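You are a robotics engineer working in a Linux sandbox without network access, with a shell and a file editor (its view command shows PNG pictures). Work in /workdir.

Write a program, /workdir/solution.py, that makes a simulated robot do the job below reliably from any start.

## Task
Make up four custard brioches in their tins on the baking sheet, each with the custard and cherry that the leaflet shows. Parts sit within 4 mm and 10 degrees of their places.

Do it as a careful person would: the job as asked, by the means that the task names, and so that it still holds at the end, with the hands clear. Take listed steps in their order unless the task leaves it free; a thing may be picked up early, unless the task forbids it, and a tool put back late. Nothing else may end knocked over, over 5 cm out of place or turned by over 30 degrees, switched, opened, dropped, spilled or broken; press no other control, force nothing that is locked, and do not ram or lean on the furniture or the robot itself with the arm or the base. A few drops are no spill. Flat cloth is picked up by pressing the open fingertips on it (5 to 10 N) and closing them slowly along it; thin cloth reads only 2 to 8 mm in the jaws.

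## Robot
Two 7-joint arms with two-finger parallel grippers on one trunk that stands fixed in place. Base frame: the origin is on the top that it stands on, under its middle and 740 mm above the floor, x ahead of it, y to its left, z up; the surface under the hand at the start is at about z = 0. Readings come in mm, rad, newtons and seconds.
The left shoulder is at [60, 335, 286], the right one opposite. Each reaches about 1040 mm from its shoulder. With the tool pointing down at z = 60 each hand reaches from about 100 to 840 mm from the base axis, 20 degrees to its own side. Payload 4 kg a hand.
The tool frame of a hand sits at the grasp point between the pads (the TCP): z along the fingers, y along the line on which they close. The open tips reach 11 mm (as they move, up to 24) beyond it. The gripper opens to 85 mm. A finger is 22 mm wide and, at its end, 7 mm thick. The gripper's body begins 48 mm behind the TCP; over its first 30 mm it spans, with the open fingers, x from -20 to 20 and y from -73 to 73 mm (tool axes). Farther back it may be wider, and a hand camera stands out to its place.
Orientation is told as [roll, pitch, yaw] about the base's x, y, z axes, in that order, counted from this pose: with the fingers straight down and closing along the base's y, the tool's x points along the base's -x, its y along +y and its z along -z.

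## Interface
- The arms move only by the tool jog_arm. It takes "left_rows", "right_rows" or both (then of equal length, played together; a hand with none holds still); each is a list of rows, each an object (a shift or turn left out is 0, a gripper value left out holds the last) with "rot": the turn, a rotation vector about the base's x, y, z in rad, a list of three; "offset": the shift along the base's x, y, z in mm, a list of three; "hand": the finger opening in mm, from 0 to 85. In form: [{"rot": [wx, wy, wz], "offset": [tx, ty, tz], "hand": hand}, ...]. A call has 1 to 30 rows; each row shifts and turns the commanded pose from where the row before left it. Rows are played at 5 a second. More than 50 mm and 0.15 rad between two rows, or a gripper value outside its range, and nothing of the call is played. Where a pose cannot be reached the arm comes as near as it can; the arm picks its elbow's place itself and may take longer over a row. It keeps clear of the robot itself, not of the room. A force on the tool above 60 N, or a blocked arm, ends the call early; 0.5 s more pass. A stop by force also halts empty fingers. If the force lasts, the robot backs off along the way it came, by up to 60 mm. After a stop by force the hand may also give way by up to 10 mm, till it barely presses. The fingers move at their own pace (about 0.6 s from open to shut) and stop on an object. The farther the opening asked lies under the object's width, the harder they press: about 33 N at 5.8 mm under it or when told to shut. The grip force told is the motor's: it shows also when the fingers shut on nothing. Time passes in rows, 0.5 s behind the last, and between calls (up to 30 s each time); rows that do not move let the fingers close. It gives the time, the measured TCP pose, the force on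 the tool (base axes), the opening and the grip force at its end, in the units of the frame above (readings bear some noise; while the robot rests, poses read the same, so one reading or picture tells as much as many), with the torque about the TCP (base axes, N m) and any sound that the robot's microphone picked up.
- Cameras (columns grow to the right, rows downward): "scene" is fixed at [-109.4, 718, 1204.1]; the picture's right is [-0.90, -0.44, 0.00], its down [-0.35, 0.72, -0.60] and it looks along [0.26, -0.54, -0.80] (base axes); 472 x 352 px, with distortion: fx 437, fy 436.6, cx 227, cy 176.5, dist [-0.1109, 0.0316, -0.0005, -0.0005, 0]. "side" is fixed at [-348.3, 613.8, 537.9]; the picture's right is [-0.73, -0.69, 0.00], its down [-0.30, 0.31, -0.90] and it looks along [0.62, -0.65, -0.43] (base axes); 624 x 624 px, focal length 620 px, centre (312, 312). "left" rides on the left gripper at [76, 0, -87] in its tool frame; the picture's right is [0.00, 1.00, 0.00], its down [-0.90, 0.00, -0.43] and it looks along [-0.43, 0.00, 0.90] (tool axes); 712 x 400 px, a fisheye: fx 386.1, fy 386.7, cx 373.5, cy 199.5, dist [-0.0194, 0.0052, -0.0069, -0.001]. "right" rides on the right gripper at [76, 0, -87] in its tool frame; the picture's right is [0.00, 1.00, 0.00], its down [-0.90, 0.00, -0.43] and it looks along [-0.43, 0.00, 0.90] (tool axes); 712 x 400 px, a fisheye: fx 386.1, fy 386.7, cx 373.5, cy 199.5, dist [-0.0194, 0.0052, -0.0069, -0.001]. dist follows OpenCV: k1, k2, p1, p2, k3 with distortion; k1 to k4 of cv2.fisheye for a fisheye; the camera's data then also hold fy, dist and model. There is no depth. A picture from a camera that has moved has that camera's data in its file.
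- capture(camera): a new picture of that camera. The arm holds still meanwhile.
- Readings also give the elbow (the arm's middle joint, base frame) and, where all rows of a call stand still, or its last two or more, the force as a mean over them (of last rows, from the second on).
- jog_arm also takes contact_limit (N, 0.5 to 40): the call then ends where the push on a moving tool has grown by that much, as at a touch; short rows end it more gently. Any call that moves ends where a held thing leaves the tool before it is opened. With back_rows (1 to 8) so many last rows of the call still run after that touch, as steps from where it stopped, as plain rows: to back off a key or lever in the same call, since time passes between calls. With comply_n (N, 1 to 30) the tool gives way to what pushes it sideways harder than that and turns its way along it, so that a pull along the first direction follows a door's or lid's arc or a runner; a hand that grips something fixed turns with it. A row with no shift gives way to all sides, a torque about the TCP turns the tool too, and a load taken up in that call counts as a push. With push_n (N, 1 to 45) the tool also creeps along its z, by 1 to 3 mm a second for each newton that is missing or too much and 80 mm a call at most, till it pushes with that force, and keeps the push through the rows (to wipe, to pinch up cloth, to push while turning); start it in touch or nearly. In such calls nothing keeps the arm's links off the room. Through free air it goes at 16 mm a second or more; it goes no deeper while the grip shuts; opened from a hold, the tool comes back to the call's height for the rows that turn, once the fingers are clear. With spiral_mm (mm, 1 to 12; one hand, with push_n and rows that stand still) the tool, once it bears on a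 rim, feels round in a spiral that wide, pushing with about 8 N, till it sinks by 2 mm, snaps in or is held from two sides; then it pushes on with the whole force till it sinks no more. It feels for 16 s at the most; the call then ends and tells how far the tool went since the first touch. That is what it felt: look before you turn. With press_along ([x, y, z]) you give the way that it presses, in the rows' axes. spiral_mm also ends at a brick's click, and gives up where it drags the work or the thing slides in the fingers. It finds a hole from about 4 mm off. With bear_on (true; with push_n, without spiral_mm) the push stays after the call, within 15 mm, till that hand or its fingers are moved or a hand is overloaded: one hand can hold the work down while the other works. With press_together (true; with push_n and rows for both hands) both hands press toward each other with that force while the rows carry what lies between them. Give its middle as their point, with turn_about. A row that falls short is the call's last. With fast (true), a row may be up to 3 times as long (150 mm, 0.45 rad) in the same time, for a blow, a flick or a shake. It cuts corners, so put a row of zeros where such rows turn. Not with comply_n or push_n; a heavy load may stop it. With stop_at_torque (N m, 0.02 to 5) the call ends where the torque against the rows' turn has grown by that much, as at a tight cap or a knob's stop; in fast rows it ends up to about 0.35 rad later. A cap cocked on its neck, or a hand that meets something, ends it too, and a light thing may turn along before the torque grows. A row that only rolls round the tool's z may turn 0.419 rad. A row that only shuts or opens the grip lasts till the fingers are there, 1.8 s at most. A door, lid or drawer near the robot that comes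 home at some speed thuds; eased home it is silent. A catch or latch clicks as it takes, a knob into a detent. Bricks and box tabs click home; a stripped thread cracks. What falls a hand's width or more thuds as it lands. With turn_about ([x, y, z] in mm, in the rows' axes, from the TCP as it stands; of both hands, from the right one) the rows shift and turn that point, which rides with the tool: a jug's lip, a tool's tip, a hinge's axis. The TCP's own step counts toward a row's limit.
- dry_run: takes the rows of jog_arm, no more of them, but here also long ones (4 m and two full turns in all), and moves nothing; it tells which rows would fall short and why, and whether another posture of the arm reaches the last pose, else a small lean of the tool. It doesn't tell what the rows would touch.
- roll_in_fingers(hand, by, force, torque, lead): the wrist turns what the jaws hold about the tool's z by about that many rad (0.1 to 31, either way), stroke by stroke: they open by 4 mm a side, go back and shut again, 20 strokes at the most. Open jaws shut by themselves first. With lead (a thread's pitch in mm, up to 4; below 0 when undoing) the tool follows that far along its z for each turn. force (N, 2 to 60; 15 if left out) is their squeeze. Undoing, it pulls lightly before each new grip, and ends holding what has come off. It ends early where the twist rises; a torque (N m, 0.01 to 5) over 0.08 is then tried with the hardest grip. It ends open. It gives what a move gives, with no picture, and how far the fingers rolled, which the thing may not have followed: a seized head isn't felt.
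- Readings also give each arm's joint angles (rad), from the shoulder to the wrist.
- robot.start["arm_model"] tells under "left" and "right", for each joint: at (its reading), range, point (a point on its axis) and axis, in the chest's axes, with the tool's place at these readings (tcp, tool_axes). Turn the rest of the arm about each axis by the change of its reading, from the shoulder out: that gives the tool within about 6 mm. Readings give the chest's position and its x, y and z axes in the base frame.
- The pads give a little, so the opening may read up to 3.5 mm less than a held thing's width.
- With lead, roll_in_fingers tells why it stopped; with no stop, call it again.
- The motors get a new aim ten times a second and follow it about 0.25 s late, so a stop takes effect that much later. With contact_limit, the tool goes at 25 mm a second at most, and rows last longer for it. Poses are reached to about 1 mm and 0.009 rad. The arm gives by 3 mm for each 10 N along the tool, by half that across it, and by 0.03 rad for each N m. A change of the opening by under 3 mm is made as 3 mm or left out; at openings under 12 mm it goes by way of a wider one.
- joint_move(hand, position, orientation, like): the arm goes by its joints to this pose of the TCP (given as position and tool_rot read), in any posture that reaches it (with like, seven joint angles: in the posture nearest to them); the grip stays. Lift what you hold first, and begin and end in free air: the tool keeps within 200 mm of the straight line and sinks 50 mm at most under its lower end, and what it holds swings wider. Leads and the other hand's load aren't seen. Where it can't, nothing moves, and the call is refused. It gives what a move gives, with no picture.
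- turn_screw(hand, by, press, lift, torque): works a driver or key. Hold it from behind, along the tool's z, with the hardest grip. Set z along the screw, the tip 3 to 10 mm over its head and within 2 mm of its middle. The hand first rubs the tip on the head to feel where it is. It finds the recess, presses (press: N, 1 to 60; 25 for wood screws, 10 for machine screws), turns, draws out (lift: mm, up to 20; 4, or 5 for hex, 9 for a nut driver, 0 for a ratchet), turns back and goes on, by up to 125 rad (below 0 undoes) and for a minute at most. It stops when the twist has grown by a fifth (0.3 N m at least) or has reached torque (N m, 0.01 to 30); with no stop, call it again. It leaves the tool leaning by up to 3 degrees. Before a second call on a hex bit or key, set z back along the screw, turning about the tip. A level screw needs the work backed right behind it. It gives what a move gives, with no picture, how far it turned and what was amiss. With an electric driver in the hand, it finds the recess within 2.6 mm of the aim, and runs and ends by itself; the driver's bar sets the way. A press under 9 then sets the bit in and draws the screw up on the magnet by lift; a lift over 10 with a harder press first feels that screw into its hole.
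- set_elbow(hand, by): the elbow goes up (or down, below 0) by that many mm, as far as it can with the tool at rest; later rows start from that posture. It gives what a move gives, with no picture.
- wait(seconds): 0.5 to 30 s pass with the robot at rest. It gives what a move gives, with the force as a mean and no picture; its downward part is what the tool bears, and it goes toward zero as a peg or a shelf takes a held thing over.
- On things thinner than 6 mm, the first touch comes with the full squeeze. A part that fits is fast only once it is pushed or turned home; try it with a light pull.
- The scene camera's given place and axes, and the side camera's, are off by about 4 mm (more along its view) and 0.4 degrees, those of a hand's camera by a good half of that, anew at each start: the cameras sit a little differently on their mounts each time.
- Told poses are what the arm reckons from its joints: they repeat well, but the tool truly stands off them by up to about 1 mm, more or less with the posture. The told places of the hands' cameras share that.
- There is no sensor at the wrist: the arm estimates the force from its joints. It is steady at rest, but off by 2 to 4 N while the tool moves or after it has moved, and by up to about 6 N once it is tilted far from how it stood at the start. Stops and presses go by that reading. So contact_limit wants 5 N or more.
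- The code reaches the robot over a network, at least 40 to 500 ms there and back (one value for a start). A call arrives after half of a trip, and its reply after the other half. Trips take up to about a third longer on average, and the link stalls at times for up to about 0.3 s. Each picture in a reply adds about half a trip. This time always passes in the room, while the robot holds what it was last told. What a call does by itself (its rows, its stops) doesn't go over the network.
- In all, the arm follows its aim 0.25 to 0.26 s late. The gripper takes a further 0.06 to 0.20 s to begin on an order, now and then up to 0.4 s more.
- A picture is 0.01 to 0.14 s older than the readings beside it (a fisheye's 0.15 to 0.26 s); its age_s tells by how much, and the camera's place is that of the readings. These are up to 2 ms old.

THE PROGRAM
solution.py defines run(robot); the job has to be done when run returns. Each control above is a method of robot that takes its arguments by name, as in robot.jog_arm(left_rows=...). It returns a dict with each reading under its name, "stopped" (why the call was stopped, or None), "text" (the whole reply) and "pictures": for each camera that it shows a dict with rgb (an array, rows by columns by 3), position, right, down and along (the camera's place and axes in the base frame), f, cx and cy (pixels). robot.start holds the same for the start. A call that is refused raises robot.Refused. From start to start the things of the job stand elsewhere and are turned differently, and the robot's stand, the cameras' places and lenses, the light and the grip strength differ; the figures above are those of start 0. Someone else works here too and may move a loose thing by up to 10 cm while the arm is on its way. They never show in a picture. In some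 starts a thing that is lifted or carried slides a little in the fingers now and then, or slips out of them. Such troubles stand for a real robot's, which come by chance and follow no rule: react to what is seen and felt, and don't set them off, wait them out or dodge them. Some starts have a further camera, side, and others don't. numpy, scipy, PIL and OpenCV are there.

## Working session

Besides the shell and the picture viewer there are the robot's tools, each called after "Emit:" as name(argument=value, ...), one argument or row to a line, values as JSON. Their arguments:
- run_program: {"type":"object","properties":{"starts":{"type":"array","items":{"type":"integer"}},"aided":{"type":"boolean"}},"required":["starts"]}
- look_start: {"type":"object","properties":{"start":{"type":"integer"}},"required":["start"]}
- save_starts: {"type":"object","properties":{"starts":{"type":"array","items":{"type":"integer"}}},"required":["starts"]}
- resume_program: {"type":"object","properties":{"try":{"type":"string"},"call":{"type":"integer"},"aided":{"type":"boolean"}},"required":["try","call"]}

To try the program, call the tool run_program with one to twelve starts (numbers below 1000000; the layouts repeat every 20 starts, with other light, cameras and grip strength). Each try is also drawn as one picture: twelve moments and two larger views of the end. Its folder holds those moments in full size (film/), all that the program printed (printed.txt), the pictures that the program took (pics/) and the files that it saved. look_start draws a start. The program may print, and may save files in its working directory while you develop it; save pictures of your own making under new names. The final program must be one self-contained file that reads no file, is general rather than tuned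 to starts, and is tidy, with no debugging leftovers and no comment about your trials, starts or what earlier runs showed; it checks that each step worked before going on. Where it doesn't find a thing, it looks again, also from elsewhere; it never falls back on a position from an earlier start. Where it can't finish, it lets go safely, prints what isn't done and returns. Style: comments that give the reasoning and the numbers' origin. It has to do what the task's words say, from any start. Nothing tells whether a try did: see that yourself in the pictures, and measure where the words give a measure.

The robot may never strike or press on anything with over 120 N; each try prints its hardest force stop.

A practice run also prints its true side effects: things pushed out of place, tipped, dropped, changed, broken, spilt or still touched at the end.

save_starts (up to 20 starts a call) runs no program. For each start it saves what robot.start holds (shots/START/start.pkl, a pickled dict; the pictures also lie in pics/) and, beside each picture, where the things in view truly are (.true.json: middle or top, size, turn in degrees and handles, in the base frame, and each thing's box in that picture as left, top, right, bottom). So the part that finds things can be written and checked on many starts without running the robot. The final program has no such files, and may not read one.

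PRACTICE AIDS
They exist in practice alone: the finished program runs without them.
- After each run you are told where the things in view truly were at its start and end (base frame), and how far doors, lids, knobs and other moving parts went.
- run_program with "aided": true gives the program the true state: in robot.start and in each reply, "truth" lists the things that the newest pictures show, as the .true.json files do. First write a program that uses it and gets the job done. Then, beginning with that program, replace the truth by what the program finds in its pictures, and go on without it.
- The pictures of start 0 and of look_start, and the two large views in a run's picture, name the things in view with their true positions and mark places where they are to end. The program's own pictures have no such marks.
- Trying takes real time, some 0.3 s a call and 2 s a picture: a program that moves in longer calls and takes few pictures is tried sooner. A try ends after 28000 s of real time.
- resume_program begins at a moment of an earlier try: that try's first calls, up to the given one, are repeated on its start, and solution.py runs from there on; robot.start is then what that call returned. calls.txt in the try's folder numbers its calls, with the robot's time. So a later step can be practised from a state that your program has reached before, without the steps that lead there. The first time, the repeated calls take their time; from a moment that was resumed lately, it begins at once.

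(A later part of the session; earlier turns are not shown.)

```bash
cd /workdir && cat src/d_scene.py
```

```text
# ------------------------------------------------------------------------------------ the workplace

# Heights over the table and sizes, from pictures taken at known places.
BOARD_TOP, SHEET_FLOOR, RING_TOP, SHEET_RIM = 12.0, 16.5, 22.5, 25.0
SHEET_HALF, RING_RADII = 110.0, (18.7, 25.0)
LEAFLET_LEAN, LEAFLET_TOP = 0.44, 300.0
RINGS = np.array([(-50, 50, 0), (50, -50, 0), (50, 50, 0), (-50, -50, 0)], float)  # ahead, to the left

# What the leaflet shows for each ring, from the bottom up.
RECIPES = 2 * [("silver", "dough", "vanilla", "red")] + 2 * [("black", "dough", "chocolate", "green")]
STOCK = {colour: sum(colour in recipe for recipe in RECIPES) for colour in KINDS}

SHOULDER = np.array([60.0, 335.0, 286.0])

FOUND = 0.36  # the score from which a fit counts; chance edges give up to about 0.3
# The score that a part in plain sight reaches; dark and mirroring ones show fewer of their edges.
PLAIN = {"silver": 0.5, "black": 0.5, "chocolate": 0.5, "dough": 0.7, "vanilla": 0.7, "red": 0.7, "green": 0.7}


@dataclass
class Slab:
    """A level rectangle."""
    centre: np.ndarray
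    heading: float
    half: np.ndarray

    @property
    def axes(self):
        c, s = np.cos(self.heading), np.sin(self.heading)
        return np.array([[c, -s, 0], [s, c, 0], [0, 0, 1.0]])

    def outside(self, points):
        """The level distance from its outline; below zero inside."""
        q = abs(((points - self.centre) @ self.axes)[..., :2]) - self.half
        return corner_gap(q[..., 0], q[..., 1])

    def outward(self, point):
        """The heading that leads out over the nearest side."""
        q = ((point - self.centre) @ self.axes)[:2]
        side = np.argmax(abs(q) - self.half)
        return self.heading + side * np.pi / 2 + (q[side] < 0) * np.pi


class Plan:
    """Views laid onto a level grid, each cell mostly from the view that sees it most squarely."""
    STEP = 2.5

    def __init__(self, views, height):
        eyes = np.array([v.eye for v in views])
        low, high = (f(eyes[:, :2] + s * 1.5 * eyes[:, 2:], axis=0) for f, s in ((np.min, -1), (np.max, 1)))
        # Nothing can lie farther back than the arms' feet, and nothing farther out can be fetched.
        xs = np.arange(max(low[0], 50), min(high[0], 680), self.STEP)
        ys = np.arange(max(low[1], -850), min(high[1], 850), self.STEP)
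        self.points = np.stack(np.meshgrid(xs, ys, [height], indexing="ij"), axis=-1)[:, :, 0]
        self.layers = []
        for view in views:
            pixels, sight = view.project(self.points), self.points - view.eye
            square = sight[..., 2] ** 2 / np.sum(sight * sight, axis=-1)
            weight = view.sees(pixels) * (square > 0.25) * square ** 5 * (300 / (view.eye[2] - height)) ** 3
            self.layers.append((view, pixels.astype(np.float32), weight.astype(np.float32)))
        self.weight = sum(weight for _, _, weight in self.layers)

    def of(self, image_of):
        total = sum(weight * View.sample(image_of(view), pixels) for view, pixels, weight in self.layers)
        return total / (self.weight + 1e-9)

    def largest(self, mask, closing, opening):
        """The largest patch of a mask, rid of gaps and spurs under these sizes, as a filled mask."""
        mask = mask.astype(np.uint8)
        for step, size in ((cv2.MORPH_CLOSE, closing), (cv2.MORPH_OPEN, opening)):
            mask = cv2.morphologyEx(mask, step, np.ones((int(size / self.STEP) | 1,) * 2, np.uint8))
        outlines = cv2.findContours(mask, cv2.RETR_EXTERNAL, cv2.CHAIN_APPROX_NONE)[0]
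        filled = np.zeros_like(mask)
        if outlines:
            cv2.drawContours(filled, [max(outlines, key=cv2.contourArea)], -1, 1, cv2.FILLED)
        return filled > 0

    def slab(self, mask):
        """The rectangle of a mask. Each side goes by its median, so things on it don't shift it."""
        border = self.points[mask & (cv2.erode(mask.astype(np.uint8), np.ones((3, 3), np.uint8)) == 0)] * [1, 1, 0]
        if len(border) < 100:
            return None
        heading = wrap(4 * np.radians(cv2.minAreaRect(border[:, :2].astype(np.float32))[2])) / 4
        for _ in range(2):
            axes = Slab(np.zeros(3), heading, np.zeros(2)).axes
            q = border @ axes
            sides = [(k, q[abs(q[:, k] - end(q[:, k])) < 12]) for k in (0, 1) for end in (np.min, np.max)]
            longest = max(sides, key=lambda side: len(side[1]))
            k, run = longest[0], longest[1][np.argsort(longest[1][:, 1 - longest[0]])]
            step = np.diff([np.median(part, axis=0) for part in np.array_split(run, 2)], axis=0)[0]
            heading += (2 * k - 1) * step[k] / step[1 - k]
        at = np.array([np.median(run[:, k]) for k, run in sides]).reshape(2, 2)
        return Slab(axes @ [*at.mean(axis=1), 0], heading, np.diff(at)[:, 0] / 2 + self.STEP / 2)

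    def blobs(self, like, radius):
        """The middles of patches of about this radius, the plainest first."""
        r = radius / self.STEP
        response = cv2.GaussianBlur(like, (0, 0), 0.5 * r) - cv2.GaussianBlur(like, (0, 0), 1.3 * r)
        # A whole disc gives 0.6; a sixth of that still lets half-hidden things through.
        peak = (response >= cv2.dilate(response, np.ones((int(1.6 * r) | 1,) * 2, np.uint8))) & (response > 0.1)
        return self.points[peak][np.argsort(-response[peak])]


def upright(height):
    """Priors for a thing that stands upright with its middle at this height."""
    def priors(centre, axes):
        lean = np.cross(axes[:, 2], UP * np.sign(axes[2, 2]))
        return [keep_shift(UP, height - centre[2], 0.05)] + [keep_turn(e, lean @ e, 0.001) for e in np.eye(3)[:2]]
    return priors


def resting(kind, ground, tilt, play):
    """Priors for a part that touches this ground at about this tilt, pointing any way."""
    def priors(centre, axes):
        axis = axes[:, 2]
        return [keep_shift(UP, ground + kind.depth(axis) - centre[2], 0.5),
                keep_turn(unit(np.cross(UP, axis)), tilt - np.arccos(np.clip(axis[2], -1, 1)), play)]
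    return priors


def near(part, shift, lean):
    """Priors for a part that is within about these amounts of where it is thought to be."""
    def priors(centre, axes):
        back = np.cross(axes[:, 2], part.axis)
        return ([keep_shift(e, (part.centre - centre) @ e, s) for e, s in zip(np.eye(3), shift * np.ones(3))]
                + [keep_turn(e, back @ e, lean) for e in np.eye(3)])
    return priors


class Scene:
    """What is known of the board, the sheet, the leaflet and the parts."""

    def __init__(self):
        self.board = self.sheet = self.leaflet = None
        self.loose = []
        self.stacks = [[] for _ in RINGS]
        self.held = None

    @property
    def parts(self):
        return self.loose + [part for stack in self.stacks for part in stack]

    def ring(self, k):
        return self.sheet.centre + self.sheet.axes @ RINGS[k] + SHEET_FLOOR * UP

    def place(self, k, colour):
        """A part of this colour as it belongs on ring k."""
        return Part(colour, self.ring(k) + KINDS[colour].seated * UP, UP)

    def from_rings(self, points):
        """The level distance from the middle of the nearest ring."""
        return np.linalg.norm(abs(((points - self.sheet.centre) @ self.sheet.axes)[..., :2]) - abs(RINGS[0, :2]), axis=-1)

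    def ground(self, point):
        if self.sheet.outside(point) < 0:
            return SHEET_FLOOR
        return BOARD_TOP if self.board.outside(point) < 0 else 0.0

    # ---- the board, the sheet and the leaflet

    def find_furniture(self, views):
        """Find board, sheet and leaflet in views that cover the table. Tells whether all were there."""
        plan = Plan(views, BOARD_TOP)
        board = plan.slab(plan.largest(plan.of(lambda v: v.likeness("wood")) > 0.5, 12, 15))
        if board is None or board.half.min() < SHEET_HALF:
            return False
        self.board = board
        plan = Plan(views, SHEET_RIM)
        wood = plan.of(lambda v: v.likeness("wood"))
        sheet = plan.slab(plan.largest((wood < 0.5) & (board.outside(plan.points) < 0), 5, 80))
        if sheet is None:
            return False
        earlier, self.sheet = self.sheet, Slab(sheet.centre, sheet.heading, np.full(2, SHEET_HALF))
        if earlier:
            self._carry_stacks(earlier)
        self._find_leaflet(Plan(views, 0.0))
        return self.refit_sheet(views, (10, 6, 4, 2, 1.5)) > FOUND

    def _find_leaflet(self, plan):
        """Its foot: where paper, far lighter than the table, begins behind the board."""
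        q = (plan.points - self.board.centre) @ self.board.axes
        behind = (q[..., 0] > self.board.half[0] + 4) & (abs(q[..., 1]) < self.board.half[1]) & (plan.weight > 0)
        light = plan.of(lambda v: v.light)
        # If it isn't made out, the whole strip behind the board is kept clear of.
        self.leaflet = Slab(self.board.centre + self.board.axes[:, 0] * (self.board.half[0] + 15),
                            self.board.heading, np.array([0, self.board.half[1]]))
        if behind.sum() > 1000:
            middle = np.mean(np.percentile(light[behind], (30, 90)))
            paper = plan.largest(behind & (light > middle), 8, 8)
            paper = plan.largest(paper, 0, 25)
            if paper.sum() > 1000:
                foot = plan.slab(paper & (q[..., 0] < q[paper][:, 0].min() + 35))
                if foot and foot.half[1] > 150:
                    self.leaflet = Slab(foot.centre - foot.axes[:, 0] * foot.half[0], foot.heading, foot.half * [0, 1])

    def _carry_stacks(self, earlier):
        for part in (part for stack in self.stacks for part in stack):
            part.centre = self.sheet.centre + self.sheet.axes @ ((part.centre - earlier.centre) @ earlier.axes)

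    def _sheet_edges(self, centre, axes, view):
        """The outline of the rim against the wood, and both feet of each empty ring seen from above."""
        along, spokes = np.linspace(-92, 92, 24)[:, None], circle(1.0, 0.0, 24)
        groups = []
        for outward in circle(1.0, 0.0, 4) @ axes.T:
            side = np.cross(UP, outward)
            # From inside, the rim's top ends the sheet; from outside, its wall would show below that.
            if (view.eye - centre) @ outward < SHEET_HALF + 20:
                points = centre + (SHEET_HALF - 0.3) * outward + along * side + (SHEET_RIM - 1) * UP
                groups.append((points, across_sight(points, side, np.tile(outward, (24, 1)), view.eye), [True] * 24))
        for middle, stack in zip(centre + RINGS @ axes.T, self.stacks):
            if not stack and unit(view.eye - middle)[2] > 0.8:
                for radius in RING_RADII:
                    points = middle + radius * spokes + (SHEET_FLOOR + 1) * UP
                    groups.append((points, across_sight(points, np.cross(UP, spokes), spokes, view.eye), [False] * 24))
        points, normals, outer = (np.concatenate([g[k] for g in groups]) for k in range(3))
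        edges = Edges(points, normals, outer, np.zeros(len(points)), "grey", faint=0.08)
        return self.visible(edges.only(np.linalg.norm(points - view.eye, axis=1) < 1.6 * view.eye[2]), view)

    def refit_sheet(self, views, reaches):
        """Correct the sheet's place from these views if they bear it out; returns the score."""
        start = self.sheet

        def priors(centre, axes):
            return (upright(0.0)(centre, axes) + [keep_shift(e, (start.centre - centre) @ e, 5) for e in np.eye(3)[:2]]
                    + [keep_turn(UP, start.heading - np.arctan2(axes[1, 0], axes[0, 0]), 0.03)])

        centre, axes, seen, found = fit_edges(self._sheet_edges, start.centre, start.axes, views, priors, reaches)
        score = seen @ found / max(seen.sum(), 20)
        if score > FOUND:
            self.sheet = Slab(centre * [1, 1, 0], np.arctan2(axes[1, 0], axes[0, 0]), start.half)
        return score

    # ---- the parts

    def visible(self, edges, view, own=()):
        """Those edge points that neither the fingers, the board nor other parts hide."""
        edges = edges.only(view.sees(view.project(edges.points)))
        points, eye = edges.points, view.eye
        if not len(points):
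            return edges
        share = (BOARD_TOP - points[:, 2]) / (eye[2] - points[:, 2])
        keep = (share < 0) | (self.board.outside(points + share[:, None] * (eye - points)) > 1)
        sights = unit(points - eye)
        for other in self.parts + ([self.held] if self.held else []):
            toward = other.centre - eye
            if other not in own and toward @ toward - np.max(sights @ toward) ** 2 < (1.3 * other.kind.radius) ** 2:
                keep &= ~other.hides(points, eye)
        return edges.only(keep)

    def views_of(self, point, radius, views, count):
        """The nearest few views that show most of a ball at this point."""
        ball = point + np.vstack([circle(radius, 0, 8), np.zeros(3)])
        showing = [v for v in views if v.sees(v.project(ball)).mean() > 0.5 and unit(v.eye - point)[2] > 0.4]
        return sorted(showing, key=lambda v: np.linalg.norm(v.eye - point))[:count]

    def slide(self, guess, views, reach, own):
        """The guess shifted on the level, by up to `reach`, to where it agrees best with the views."""
        steps = np.arange(-reach, reach + 1, 2.0)
        shifts = np.array(list(itertools.product(steps, steps, [0.0])))
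        showing = [(view, self.visible(guess.edges(view), view, own)) for view in views]
        showing = [(view, edges) for view, edges in showing if len(edges.points) >= 8]
        if not showing:
            return guess
        total = sum(view.agreement(edges, shifts) for view, edges in showing)
        part = guess.moved(guess.centre + shifts[np.argmax(total)], guess.axis)
        part.score = total.max() / sum(len(edges.points) for _, edges in showing)
        return part

    def fit(self, guess, views, priors, reaches, own=()):
        """The part that fits the views best near this guess. `own` lists what it may be a copy of."""
        def edges_of(centre, axes, view):
            return self.visible(guess.moved(centre, axes[:, 2]).edges(view), view, own)

        centre, axes, seen, found = fit_edges(edges_of, guess.centre, frame_about(guess.axis), views, priors, reaches)
        part = guess.moved(centre, axes[:, 2])
        fill = np.concatenate([part.fill(edges_of(centre, axes, view), view) for view in views] + [[0.0]]).mean()
        # The right colour fills over 0.7 of the wall, a wrong one under 0.25.
        part.score = seen @ found / max(seen.sum(), 16) * ramp(fill, 0.25, 0.6)
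        return part

    def could_rest(self, part):
        """A part is neither inside the board or the leaflet nor held up by thin air."""
        cloud = part.cloud()
        inside = min(corner_gap(self.board.outside(cloud), cloud[:, 2] - BOARD_TOP).min(), self.leaflet_gap(cloud).min())
        foot = cloud[cloud[:, 2] < cloud[:, 2].min() + 2]
        return inside > -5 and (foot[0, 2] < 5 or self.board.outside(foot).min() < -2)

    def identify(self, colour, point, views, own=()):
        """Try every way in which a part of this colour could rest near this point."""
        kind = KINDS[colour]
        views = self.views_of(point, kind.radius, views, 4)
        if not views:
            return None
        sight = point - views[0].eye
        from_edge = self.board.outside(point)
        grounds = {self.ground(point)} | ({0.0, BOARD_TOP} if abs(from_edge) < kind.radius else set())

        def best_of(poses, count):
            """Slide each (ground, tilt, heading, play) into place, then fit the likeliest few."""
            rough = []
            for ground, tilt, heading, play in poses:
                axis = np.cos(tilt) * UP + np.sin(tilt) * level(self.board.outward(point) + heading)
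                height = ground + kind.depth(axis)
                guess = Part(colour, point + sight * 0.6 * (height - point[2]) / sight[2], axis)
                guess.centre[2] = height
                priors = resting(kind, ground, tilt, play) if play else upright(height)
                rough.append((self.slide(guess, views[:3], 0.6 * kind.radius + 4, own), priors))
            rough.sort(key=lambda fit: -fit[0].score)
            fits = [self.fit(part, views, priors, (4, 3, 2, 1.5, 1.5), own) for part, priors in rough[:count]]
            for part in fits:
                part.score *= self.could_rest(part)
            return max(fits, key=lambda part: part.score)

        standing = best_of([(g, 0.0, 0.0, 0.0) for g in grounds], 2)
        if kind is CHERRY or (from_edge < -kind.radius and standing.score > PLAIN[colour] + 0.1):
            return standing
        poses = [(g, kind.lying, a, 0.04) for g in grounds for a in np.arange(12) * np.pi / 6]
        if abs(from_edge) < kind.radius + 12:  # it may be propped on the board's edge
            poses += [(0.0, tilt, a, 0.15) for tilt in (0.35, 0.6) for a in (-0.4, 0.0, 0.4)]
        if kind is not CUSTARD:  # a custard's two ends are told apart by its dimple, from close by
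            poses += [(g, np.pi, 0.0, 0.0) for g in grounds]
        tipped = best_of(poses, 4)
        if kind is CUSTARD:  # lying, it shows which end is which only by the broader bevel at its dimple
            about = tipped.moved(tipped.centre, -tipped.axis)
            about = self.fit(about, views, near(about, (3, 3, 0.5), 0.04), (2, 1.5, 1.5), own)
            tipped = max(tipped, about, key=lambda part: part.score * self.could_rest(part))
        return tipped if tipped.score > standing.score + 0.02 else standing  # it has more freedom to fit with

    def track(self, part, views):
        """The part as these views show it, taking it to rest in the same way as before."""
        kind = part.kind
        ground = min((0.0, BOARD_TOP, SHEET_FLOOR), key=lambda g: abs(part.centre[2] - kind.depth(part.axis) - g))
        if abs(part.axis[2]) > 0.999:
            priors = upright(part.centre[2])
        elif abs(part.centre[2] - kind.depth(part.axis) - ground) < 2:
            priors = resting(kind, ground, part.tilt, 0.05)
        else:
            priors = near(part, (5, 5, 1), 0.1)
        return self.fit(part, views, priors, (0.3 * kind.radius + 2, 4, 3, 2, 1.5, 1.5), [part])

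    def in_plain_view(self, part, view):
        if np.linalg.norm(part.centre - view.eye) > 270 or unit(view.eye - part.centre)[2] < 0.3:
            return False
        edges = part.edges(view)
        return len(self.visible(edges, view, [part]).points) > 0.7 * len(edges.points)

    def refresh(self, views, point, radius):
        """Bring the loose parts around this point up to date: some may have gone, others come."""
        for part in self.loose:
            showing = [view for view in views if self.in_plain_view(part, view)]
            if showing and np.linalg.norm((part.centre - point)[:2]) < radius:
                part.take_over(self.track(part, self.views_of(part.centre, 0, showing, 3) or showing))
        self.loose = [part for part in self.loose if part.score > FOUND]
        self.search(views, point, radius)

    def lacking(self, colour):
        return STOCK[colour] - sum(part.colour == colour for part in self.parts + [self.held] if part)

    @property
    def complete(self):
        return all(self.lacking(colour) <= 0 for colour in KINDS)

    def search(self, views, point, radius):
        """Look for loose parts around this point, and all over the views for those that are lacking."""
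        plan = Plan(views, 25.0)
        in_room = self.leaflet_gap(plan.points) > 5
        in_room &= (self.board.outside(plan.points) < 130) & (self.robot_gap(plan.points) > 5)
        for colour, kind in KINDS.items():
            like = plan.of(lambda v: v.likeness(colour))
            if colour == "silver":  # grey on grey only shows by its glints
                on_wood = (self.board.outside(plan.points) < -5) & (self.sheet.outside(plan.points) > 5)
                like *= np.maximum(on_wood, plan.of(View.glints) * ~self._glints_anyway(plan.points))
            spots = plan.blobs(like * in_room, kind.radius)
            if self.lacking(colour) <= 0:
                spots = spots[np.linalg.norm((spots - point)[:, :2], axis=1) < radius]
            for spot in spots[:2 * STOCK[colour] + 4]:
                if not self.explains(spot, colour, views):
                    same = [p for p in self.loose if p.colour == colour and p.gap(spot) < 10]
                    part = self.identify(colour, spot, views, same)
                    if part and part.score > FOUND:
                        self._admit(part)
            # Of more finds than there can be, the doubtful ones go; the others stay till they are looked at.
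            own = sorted((p for p in self.loose if p.colour == colour), key=lambda p: -p.score)
            surplus = [p for p in own[max(len(own) + self.lacking(colour), 0):] if p.score < PLAIN[colour] + 0.1]
            self.loose = [p for p in self.loose if p not in surplus]

    def explains(self, spot, colour, views):
        """Whether a patch of colour at this spot is only a known part, or lies behind one."""
        known = [p for p in self.parts + [self.held] if p and (p.score > PLAIN[p.colour] or p not in self.loose)]
        eyes = [view.eye for view in self.views_of(spot, 0, views, 1)]
        return any(p.gap(spot) < 0 or any(p.colour == colour and p.hides(spot[None], eye)[0] for eye in eyes)
                   for p in known)

    def _glints_anyway(self, points):
        """The sheet's rim, its rings and the leaflet's foot."""
        return ((abs(self.sheet.outside(points) + 6) < 14) | (abs(self.from_rings(points) - 22) < 7)
                | (self.leaflet.outside(points) < 18))

    def _admit(self, part):
        """Add a find, unless it overlaps something that is better borne out."""
        rivals = [p for p in self.parts if p.gap(part.centre) < 0 or part.gap(p.centre) < 0]
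        if all(p in self.loose and p.score / PLAIN[p.colour] < part.score / PLAIN[part.colour] for p in rivals):
            same = [p for p in rivals if p.colour == part.colour][:1]
            self.loose = [p for p in self.loose if p not in rivals] + (same or [part])
            self.loose[-1].take_over(part)

    def check_top(self, k, views):
        """Measure the uppermost part on ring k. Tells whether it is there, upright and in its place."""
        part = self.stacks[k][-1]
        place = self.place(k, part.colour)
        views = self.views_of(place.centre, part.kind.radius, views, 3)
        standing = self.fit(place, views, upright(place.centre[2]), (5, 4, 3, 2, 1.5, 1.5), [part])
        free = self.fit(standing, views, near(standing, (3, 3, 1), 0.2), (3, 2, 1.5, 1.5), [part])
        # The task allows 4 mm and 0.17 rad; what is kept back covers the error of the measurement.
        good = (standing.score > FOUND and np.linalg.norm(standing.centre - place.centre) < 3.2
                and (free.tilt < 0.14 or part.kind is CHERRY))
        if good:
            part.take_over(standing)
        return good

    # ---- room to move in

    def leaflet_gap(self, points):
        """The gap to the leaflet, and to the wall that may stand right behind its 200 mm deep prop."""
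        q = (points - self.leaflet.centre) @ self.leaflet.axes
        before = q[..., 2] * np.sin(LEAFLET_LEAN) - q[..., 0] * np.cos(LEAFLET_LEAN)
        leaflet = np.maximum(corner_gap(abs(q[..., 1]) - self.leaflet.half[1], before), q[..., 2] - LEAFLET_TOP)
        return np.minimum(leaflet, 200 - q[..., 0])

    @staticmethod
    def robot_gap(points):
        """The gap to the arms' pedestals and to the camera mast with its bracket."""
        x, y, z = points[..., 0], points[..., 1], points[..., 2]
        pedestals = corner_gap(np.hypot(x - SHOULDER[0], abs(y) - SHOULDER[1]) - 50, z - SHOULDER[2] - 60)
        bracket = corner_gap(corner_gap(x - 85, abs(y) - 30), abs(z - 95) - 20)
        return np.minimum(np.minimum(pedestals, bracket), np.hypot(x, y) - 52)

    def gap(self, points, extra=0.0, ignore=()):
        """The least room that any of these points has, less its `extra`."""
        z = points[:, 2]
        gaps = np.minimum(np.minimum(self.leaflet_gap(points), self.robot_gap(points)), z)
        low = z < 130  # a finished brioche is 81 high
        if low.any():
            p, z, on_sheet = points[low], z[low], self.sheet.outside(points[low])
            from_ring = self.from_rings(p)
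            solids = [gaps[low], corner_gap(self.board.outside(p), z - BOARD_TOP),
                      corner_gap(on_sheet, z - SHEET_FLOOR), corner_gap(abs(on_sheet + 4) - 4, z - SHEET_RIM),
                      corner_gap(abs(from_ring - np.mean(RING_RADII)) - np.ptp(RING_RADII) / 2, z - RING_TOP)]
            first, last = p.min(axis=0) - 70, p.max(axis=0) + 70
            solids += [part.gap(p) for part in self.parts
                       if part not in ignore and np.all((part.centre > first) & (part.centre < last))]
            gaps[low] = np.min(solids, axis=0)
        return np.min(gaps - extra)
```

```bash
cd /workdir && cat src/e_arm.py src/f_plan.py
```

```text
# ---------------------------------------------------------------------------------------- the arms
#
# A pose is (x, y, z, yaw, pitch) of the TCP. With no roll the jaws always close along a level line,
# so whatever they hold can be tipped by the pitch alone. Pitch above 0 brings the camera uppermost.

WRIST, UPPER_ARM, FOREARM = 309.5, 420.8, 314.3  # from robot.start["arm_model"]


class Setback(Exception):
    """A step has not worked; the job takes stock and tries again."""


def attitude(pose):
    c, s, cp, sp = np.cos(pose[3]), np.sin(pose[3]), np.cos(pose[4]), np.sin(pose[4])
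    return np.array([[c * cp, -s, c * sp], [s * cp, c, s * sp], [-sp, 0, cp]]) @ DOWN_AXES


def pose_with(local, point, yaw, pitch):
    """The pose that puts this point of the tool frame at that point of the room."""
    pose = np.array([0, 0, 0, yaw, pitch], float)
    pose[:3] = point - attitude(pose) @ local
    return pose


def shifted(pose, by):
    return pose + [*by, 0, 0]


def apart(a, b, any_turn=False):
    """The distance between two poses, with 0.01 rad counting as 1 mm."""
    yaw = wrap(a[3] - b[3]) if any_turn else a[3] - b[3]
    return np.linalg.norm([*(a - b)[:3], 100 * yaw, 100 * (a[4] - b[4])])


def spaced(poses, step):
    """The line through these poses in rows of at most `step` mm and 0.13 rad, the first left out."""
    rows = []
    for a, b in zip(poses, poses[1:]):
        count = int(np.ceil(max(np.linalg.norm((b - a)[:3]) / step, np.linalg.norm((b - a)[3:]) / 0.13, 1)))
        rows += list(np.linspace(a, b, count + 1)[1:])
    return rows


class Arm:
    def __init__(self, robot, readings, name):
        self.robot, self.readings, self.name = robot, readings, name
        self.side = 1 if name == "left" else -1
        self.shoulder = SHOULDER * [1, self.side, 1]
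        self.rest = np.array([340, 570 * self.side, 200, 0.5 * self.side, 0])  # out of the other's way
        self.lens = Lens(np.zeros(6), np.zeros(2))
        self.yaw = 0.0  # the yaw last asked for: readings alone don't tell a half turn from its opposite

    def reading(self, what):
        return np.array(self.readings[f"{self.name}_{what}"], float)

    @property
    def axes(self):
        return Rotation.from_euler("xyz", self.reading("tool_rot")).as_matrix() @ DOWN_AXES

    @property
    def pose(self):
        axes = self.axes
        yaw = self.yaw + wrap(heading_of(axes[:, 1]) - np.pi / 2 - self.yaw)
        return np.array([*self.reading("position"), yaw, np.arctan2(axes[2, 0], -axes[2, 2])])

    @property
    def opening(self):
        return float(np.clip(self.reading("grip_width"), 0, 85))

    @property
    def resting(self):
        return np.linalg.norm((self.pose - self.rest)[:3]) < 30

    @property
    def elbow_out(self):
        """The posture that `reaches` describes: upper arm leaning forward, elbow to the outside."""
        joints = self.reading("joint angles")
        return joints[1] > 0.1 and joints[2] < 0.2

    def wrist(self, pose):
        return pose[:3] - WRIST * attitude(pose)[:, 2] - self.shoulder

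    def reaches(self, pose):
        """A quick estimate, to sort out poses before dry_run is asked."""
        wrist = self.wrist(pose)
        span = np.linalg.norm(wrist)
        if not 252 < span < 708:  # the elbow's range, with a little to spare
            return False
        # Were the upper arm to pass the vertical, the shoulder would spin round onto its stop.
        rise = np.arcsin(wrist[2] / span) + np.arccos((UPPER_ARM ** 2 + span ** 2 - FOREARM ** 2) / (2 * UPPER_ARM * span))
        # The last joint leaves about 1 rad of turn inward from the arm's heading and 5 outward.
        return rise < 1.48 and -1.0 < self.side * (pose[3] - heading_of(wrist)) < 5.0

    def strain(self, pose):
        """A cost for being near the ends of the elbow's and the last joint's ranges."""
        wrist = self.wrist(pose)
        twist = self.side * (pose[3] - heading_of(wrist))
        return ramp(abs(np.linalg.norm(wrist) - 480), 160, 230) + 0.06 * (twist - 0.6) ** 2 + ramp(twist, -0.3, -1.0)

    def across(self, start, goal):
        """Poses from one to the other. The wrist goes straight, but bends out round the shoulder."""
        a, b = self.wrist(start)[:2], self.wrist(goal)[:2]
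        nearest = min(np.linalg.norm(a), np.linalg.norm(b), 320)
        count = int(max(np.linalg.norm(b - a) / 30, np.linalg.norm((goal - start)[:3]) / 30,
                        np.linalg.norm((goal - start)[3:]) / 0.12)) + 2
        poses = np.linspace(start, goal, count)
        for pose, wrist in zip(poses, np.linspace(a, b, count)):
            pose[:2] += wrist * max(1, nearest / np.linalg.norm(wrist)) - self.wrist(pose)[:2]
        return poses

    def rows(self, poses):
        """Rows count from the pose as read, so that what was missed before is made up."""
        rows, at, axes = [], self.reading("position"), self.axes
        for pose in poses:
            turned = attitude(pose)
            rows.append({"offset": (pose[:3] - at).tolist(),
                         "rot": Rotation.from_matrix(turned @ axes.T).as_rotvec().tolist()})
            at, axes = pose[:3], turned
        return rows

    def jog(self, rows, **options):
        self.readings.update(self.robot.jog_arm(**{f"{self.name}_rows": rows}, **options))
        return self.readings["stopped"]

    def can_follow(self, *legs):
        """Ask the robot, with the 30 rows that it takes spread over these lists of poses."""
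        some = [leg[k] for leg in legs
                for k in np.unique(np.linspace(len(leg) - 1, 0, 30 // len(legs)).round().astype(int))]
        try:
            return "fall short" not in self.robot.dry_run(**{f"{self.name}_rows": self.rows(some)})["text"]
        except self.robot.Refused:
            return False

    def follow(self, poses, step=40, opening=None, **options):
        """Go through these poses and come to rest. Tells whether the last one was reached."""
        ahead, false_alarms = spaced([self.pose, *poses, poses[-1]], step), 0
        while ahead:
            now = ahead[:26]
            rows = self.rows(spaced([self.pose, now[0]], step + 8) + now[1:])[:30]
            if opening is not None:
                rows[0]["hand"] = float(opening)
            stopped = self.jog(rows, **options)
            if stopped:
                now = now[:1 + np.argmin([apart(self.pose, pose, any_turn=True) for pose in now])]
            self.yaw, ahead = now[-1][3], ahead[len(now):]
            if stopped:
                # So light a grip is now and then taken for none, while the thing is still there.
                false_alarms += 1
                if "left the tool" not in stopped or false_alarms > 5 or not self.feels_load():
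                    return False
                ahead = ahead or [poses[-1]]
            elif apart(self.pose, now[-1]) > 12:
                return False
        return True

    def trim(self, pose):
        """Take out the last millimetre that a long move leaves."""
        for _ in range(2):
            if np.linalg.norm((self.pose - pose)[:3]) > 0.4:
                self.follow([pose])

    def set_opening(self, opening):
        self.jog([{"hand": float(opening)}, {}])

    def firmness(self):
        """The grip force as a mean of four readings; on soft things single ones scatter by 0.35 N."""
        forces = [self.reading("grip_force")]
        while len(forces) < 4:
            self.readings.update(self.robot.wait(seconds=0.5))
            forces.append(self.reading("grip_force"))
        return np.mean(forces)

    def feels_load(self):
        """Empty jaws read 0.1 N on average and 0.3 N at most."""
        return self.reading("grip_force") > 0.45 or self.firmness() > 0.22

    def pinch(self, kind):
        """Close a little farther each time till the grip will carry this kind of part. Tells whether it does."""
        for extra in (0.0, 0.2, 0.4, 0.7, 1.2, 1.8, 2.5, 3.2):
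            self.set_opening(kind.squeeze - extra)
            if self.firmness() >= kind.firm:
                return True
            self.set_opening(kind.squeeze + 6)  # the gripper makes no changes under 3 mm
        return False

    def look(self):
        picture = self.robot.capture(camera=self.name)["pictures"][self.name]
        return View(picture, self.reading("position"), self.axes, self.opening, self.lens)

    def turn_elbow_out(self):
        """From the resting pose, which is well clear of everything, change to the usual posture."""
        like = [-1.5, 0.8, -1.3, 2.0, 0.8, 1.2, 2.1]  # the joints at the resting pose in that posture
        try:
            self.readings.update(self.robot.joint_move(hand=self.name, position=self.rest[:3].tolist(),
                                                       orientation=[0.0, 0.0, float(self.rest[3])], like=like))
            self.yaw = self.rest[3]
        except self.robot.Refused:
            pass  # the other postures work too, with less reach


# ---------------------------------------------------------------------------------------- planning

TRAVEL_FLOOR = 62.0  # nothing of the hand or its load travels lower: 10 over the tallest loose part
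MOST_PITCH = 0.95  # beyond this the hand's body comes down on the board


@dataclass
class Stance:
    """An arm's pose at a part that it takes or leaves."""
    arm: Arm
    pose: np.ndarray
    opening: float  # with which the fingers come or go
    load: Part  # the part, in the tool frame
    cost: float


def best_first(stances, examine, patience):
    """Stances, cheapest first. `examine` adds to a cost or rejects; it is run on as few as possible."""
    queue = [(stance.cost, k, False, stance) for k, stance in enumerate(stances)]
    heapq.heapify(queue)
    while queue:
        _, k, examined, stance = heapq.heappop(queue)
        if examined:
            yield stance
        elif patience > 0:
            patience -= 1
            stance = examine(stance)
            if stance:
                heapq.heappush(queue, (stance.cost, k, True, stance))


def pitch_cost(pitch):
    return (pitch / (0.5 if pitch > 0 else 0.42)) ** 2  # pitched below 0, the camera hangs low


def leaving_pitches(load, seating):
    """The pitches at which a held part may be let go, each with its cost."""
    kind = load.kind
    tilts = [(0.0, 0.0)]
    if not seating:
        # If one turn of the wrist can't stand it up, it is laid on its side in the open, at a high
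        # cost. From just past level (1.65 rad) every part still falls onto its side.
        others = (kind.rights / 2, 0.3), (kind.rights, 1.2), (kind.lying, 10.0), (1.65, 11.0)
        tilts += [(sign * tilt, cost) for tilt, cost in others for sign in (-1, 1)]
    elif abs(load.axis[1]) > 0.12:  # it leans toward one pad, which no pitch makes up for
        return []
    pitches = [(wrap(np.arctan2(load.axis[0], -load.axis[2]) + tilt), cost) for tilt, cost in tilts]
    return [(pitch, cost + pitch_cost(pitch)) for pitch, cost in pitches if abs(pitch) < MOST_PITCH]


class Planner:
    """Finds grips, releases, viewpoints and routes that have room and are within reach."""

    def __init__(self, scene, arms):
        self.scene, self.arms = scene, arms

    @staticmethod
    def bulk(pose, opening, load=None):
        """Points all over the hand and its load, and the extra room that each is given."""
        points, extra = hand_cloud(round(opening))
        if load:
            points, extra = np.vstack([points, load.cloud()]), np.append(extra, np.zeros(len(load.kind.cloud)))
        return pose[:3] + points @ attitude(pose).T, extra

    def room(self, pose, opening, load=None, ignore=()):
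        return self.scene.gap(*self.bulk(pose, opening, load), ignore)

    def aloft(self, pose, opening, load=None, room=3.0):
        """The pose raised to where the hand could sink by 10 mm and still have this room, or None."""
        points, extra = self.bulk(pose, opening, load)
        least = max(TRAVEL_FLOOR - np.min(points[:, 2] - extra), 0)
        ignore = [self.scene.held]
        for rise in least + np.arange(0, 130, 6):
            if self.scene.gap(points + (rise - 10) * UP, extra, ignore) > room:
                return shifted(pose, rise * UP)
        return None

    def route(self, arm, start, goal, opening, load=None):
        """Poses from above the start to above the goal, as low as is safe; None if there is no way."""
        # Where turning on the way would swing the hand into something, it turns over the board's middle.
        middle = [self.scene.board.centre[0], (start[1] + goal[1]) / 2, max(start[2], goal[2])]
        for stations in ([start, goal], [start, np.append(middle, start[3:]), np.append(middle, goal[3:]), goal]):
            poses = []
            for pose in np.vstack([arm.across(a, b) for a, b in zip(stations, stations[1:])]):
                # Start and goal may be tight; away from them more room is asked for, as corners get cut.
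                room = np.clip(0.2 * min(apart(pose, start), apart(pose, goal)), 2, 8)
                poses.append(self.aloft(pose, opening, load, room))
                if poses[-1] is None:
                    break
            else:
                poses = np.array(poses)
                heights = np.pad(poses[:, 2], 1, mode="edge")
                poses[1:-1, 2] = np.max([heights[1:-3], heights[2:-2], heights[3:-1]], axis=0)
                if all(arm.reaches(pose) for pose in poses[1:]):
                    return list(poses)
        return None

    def settle(self, stance, part, rises):
        """The stance, raised by the least of `rises` that frees the fingers, if the way up from it is clear."""
        def free(rise):
            return all(self.room(shifted(stance.pose, rise * UP), opening, ignore=[part]) > 1.2
                       for opening in (stance.load.kind.squeeze, stance.opening))

        if not free(rises[-1]):
            return None
        rise = next(filter(free, rises[:-1]), rises[-1])
        column = [shifted(stance.pose, (rise + height) * UP) for height in (9, 20, 35, 55)]
        room = min(self.room(above, stance.opening) for above in column)
        if room < 3 or not stance.arm.reaches(column[-1]):
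            return None
        return replace(stance, pose=shifted(stance.pose, rise * UP),
                       cost=stance.cost + 0.1 * (rise - rises[0]) + (max(10 - room, 0) / 5) ** 2)

    @staticmethod
    def openings(kind):
        """Open jaws leave 13 mm a side if they can, else 6; each with its cost."""
        return [(min(2 * (kind.radius + spare), 85), cost) for spare, cost in ((13, 0.0), (6, 0.3))]

    def grips(self, part, place, seating, busy):
        """Ways to take a part, best first, each good for seating it at `place` or else for putting it aside."""
        kind = part.kind
        # A tilted part can only be righted by jaws that close square to its tilt.
        tilted = kind is not CHERRY and np.hypot(*part.axis[:2]) > 0.08
        yaws = heading_of(part.axis) + np.arange(-2, 3) * np.pi if tilted else np.arange(-24, 25) * np.pi / 12
        # Where on the pads it is pinched: across them, up from their tips, and what that costs.
        pinches = [(0, kind.bite, 0.2), (0, kind.bite / 2, 1.0)]
        if not seating:
            pinches += [(0, kind.bite + 3, 0.0), (-6, kind.bite, 1.5), (6, kind.bite, 1.5)]
        stances = []
        for yaw, pitch, (across, bite, shallow) in itertools.product(yaws, np.arange(-6, 7) * 0.15, pinches):
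            pose = pose_with([across, 0, tip_reach(kind.squeeze) - bite], part.centre + kind.girth * part.axis, yaw, pitch)
            arms = [arm for arm in self.arms if arm.reaches(pose)]
            load = arms and part.in_frame(pose[:3], attitude(pose))
            ahead = [cost for _, cost in leaving_pitches(load, seating)] if arms else []
            for arm, (opening, narrow) in itertools.product(arms, self.openings(kind) if ahead else []):
                # Stay with the arm at work, and near its present turn, unless there is a reason not to.
                change = 0.03 * abs(yaw - arm.pose[3]) if arm is busy else 0.3
                stances.append(Stance(arm, pose, opening, load,
                                      pitch_cost(pitch) + min(ahead) + arm.strain(pose) + shallow + narrow + change))
        spots = [] if seating else self.spots(part, place)

        def examine(grip):
            grip = self.settle(grip, part, [0.0])
            release = grip and next(self.releases(grip, place if seating else None, spots, part), None)
            foreseen = release and min(cost for _, cost in leaving_pitches(grip.load, seating))
            return release and replace(grip, cost=grip.cost + release.cost - foreseen)

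        return best_first(stances, examine, 400)

    def releases(self, grip, place, spots, part=None):
        """Ways to let go of what this grip holds, best first: at `place` if given, else on one of the spots."""
        arm, load, kind = grip.arm, grip.load, grip.load.kind
        stances = []
        for (pitch, leaning), yaw in itertools.product(leaving_pitches(load, bool(place)), np.arange(-12, 13) * np.pi / 6):
            depth = kind.depth(attitude([0, 0, 0, yaw, pitch]) @ load.axis)
            for centre, remote in [(place.centre, 0.0)] if place else [(s + depth * UP, c) for s, c in spots]:
                pose = pose_with(load.centre, centre, yaw, pitch)
                if arm.reaches(pose):
                    cost = leaning + remote + arm.strain(pose) + 0.1 * abs(yaw - grip.pose[3])
                    stances += [Stance(arm, pose, opening, load, cost + narrow) for opening, narrow in self.openings(kind)]
        # Half a millimetre keeps it from being pressed down; a drop of up to 4 mm does it no harm.
        return best_first(stances, lambda stance: self.settle(stance, part, np.arange(0.5, 4.1, 0.5)), 40)

    def spots(self, part, place):
        """Free spots on the board from which one arm could take this part on to its place, with costs."""
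        board, radius = self.scene.board, part.kind.radius
        grid = itertools.product(*(np.arange(55 - half, half - 55, 15) for half in board.half), [BOARD_TOP])
        points = board.centre + np.array(list(grid)) @ board.axes.T
        free = np.min([self.scene.sheet.outside(points)] + [np.linalg.norm((points - p.centre)[:, :2], axis=1) - p.kind.radius
                                                             for p in self.scene.loose if p is not part], axis=0) - radius
        costs = np.linalg.norm(points - part.centre, axis=1) / 400 + ramp(free, 60, 20)

        def handy(arm, point):
            return 300 < np.linalg.norm(arm.wrist(np.array([*point[:2], 60, 0, 0]))) < 690

        spots = []
        for k in np.argsort(costs):
            if (len(spots) < 10 and free[k] > 20 and all(np.linalg.norm(points[k] - s) > 50 for s, _ in spots)
                    and any(handy(arm, points[k]) and handy(arm, place.centre) for arm in self.arms)):
                spots.append((points[k], costs[k]))
        return spots

    def viewpoints(self, point, distance, aside, busy):
        """Poses that show this point in mid-picture, or from `aside` mm to its side; best first."""
        aim = CAMERA_AT + distance * CAMERA_ALONG + [0, aside, 0]
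        stances = []
        for arm, yaw, pitch in itertools.product(self.arms, np.arange(-8, 9) * np.pi / 8, (0.0, 0.2, 0.4, 0.6, 0.8)):
            pose = pose_with(aim, point, yaw, pitch)
            if arm.reaches(pose):
                change = 0.3 * abs(yaw - arm.pose[3]) if arm is busy else 1.0
                stances.append(Stance(arm, pose, 85.0, None, arm.strain(pose) + 2 * abs(pitch - 0.2) + change))

        def examine(stance):
            pose = self.aloft(stance.pose, stance.opening, room=8.0)
            if pose is None or not stance.arm.reaches(pose):
                return None
            return replace(stance, pose=pose, cost=stance.cost + (pose[2] - stance.pose[2]) / 40)

        return best_first(stances, examine, 40)
```

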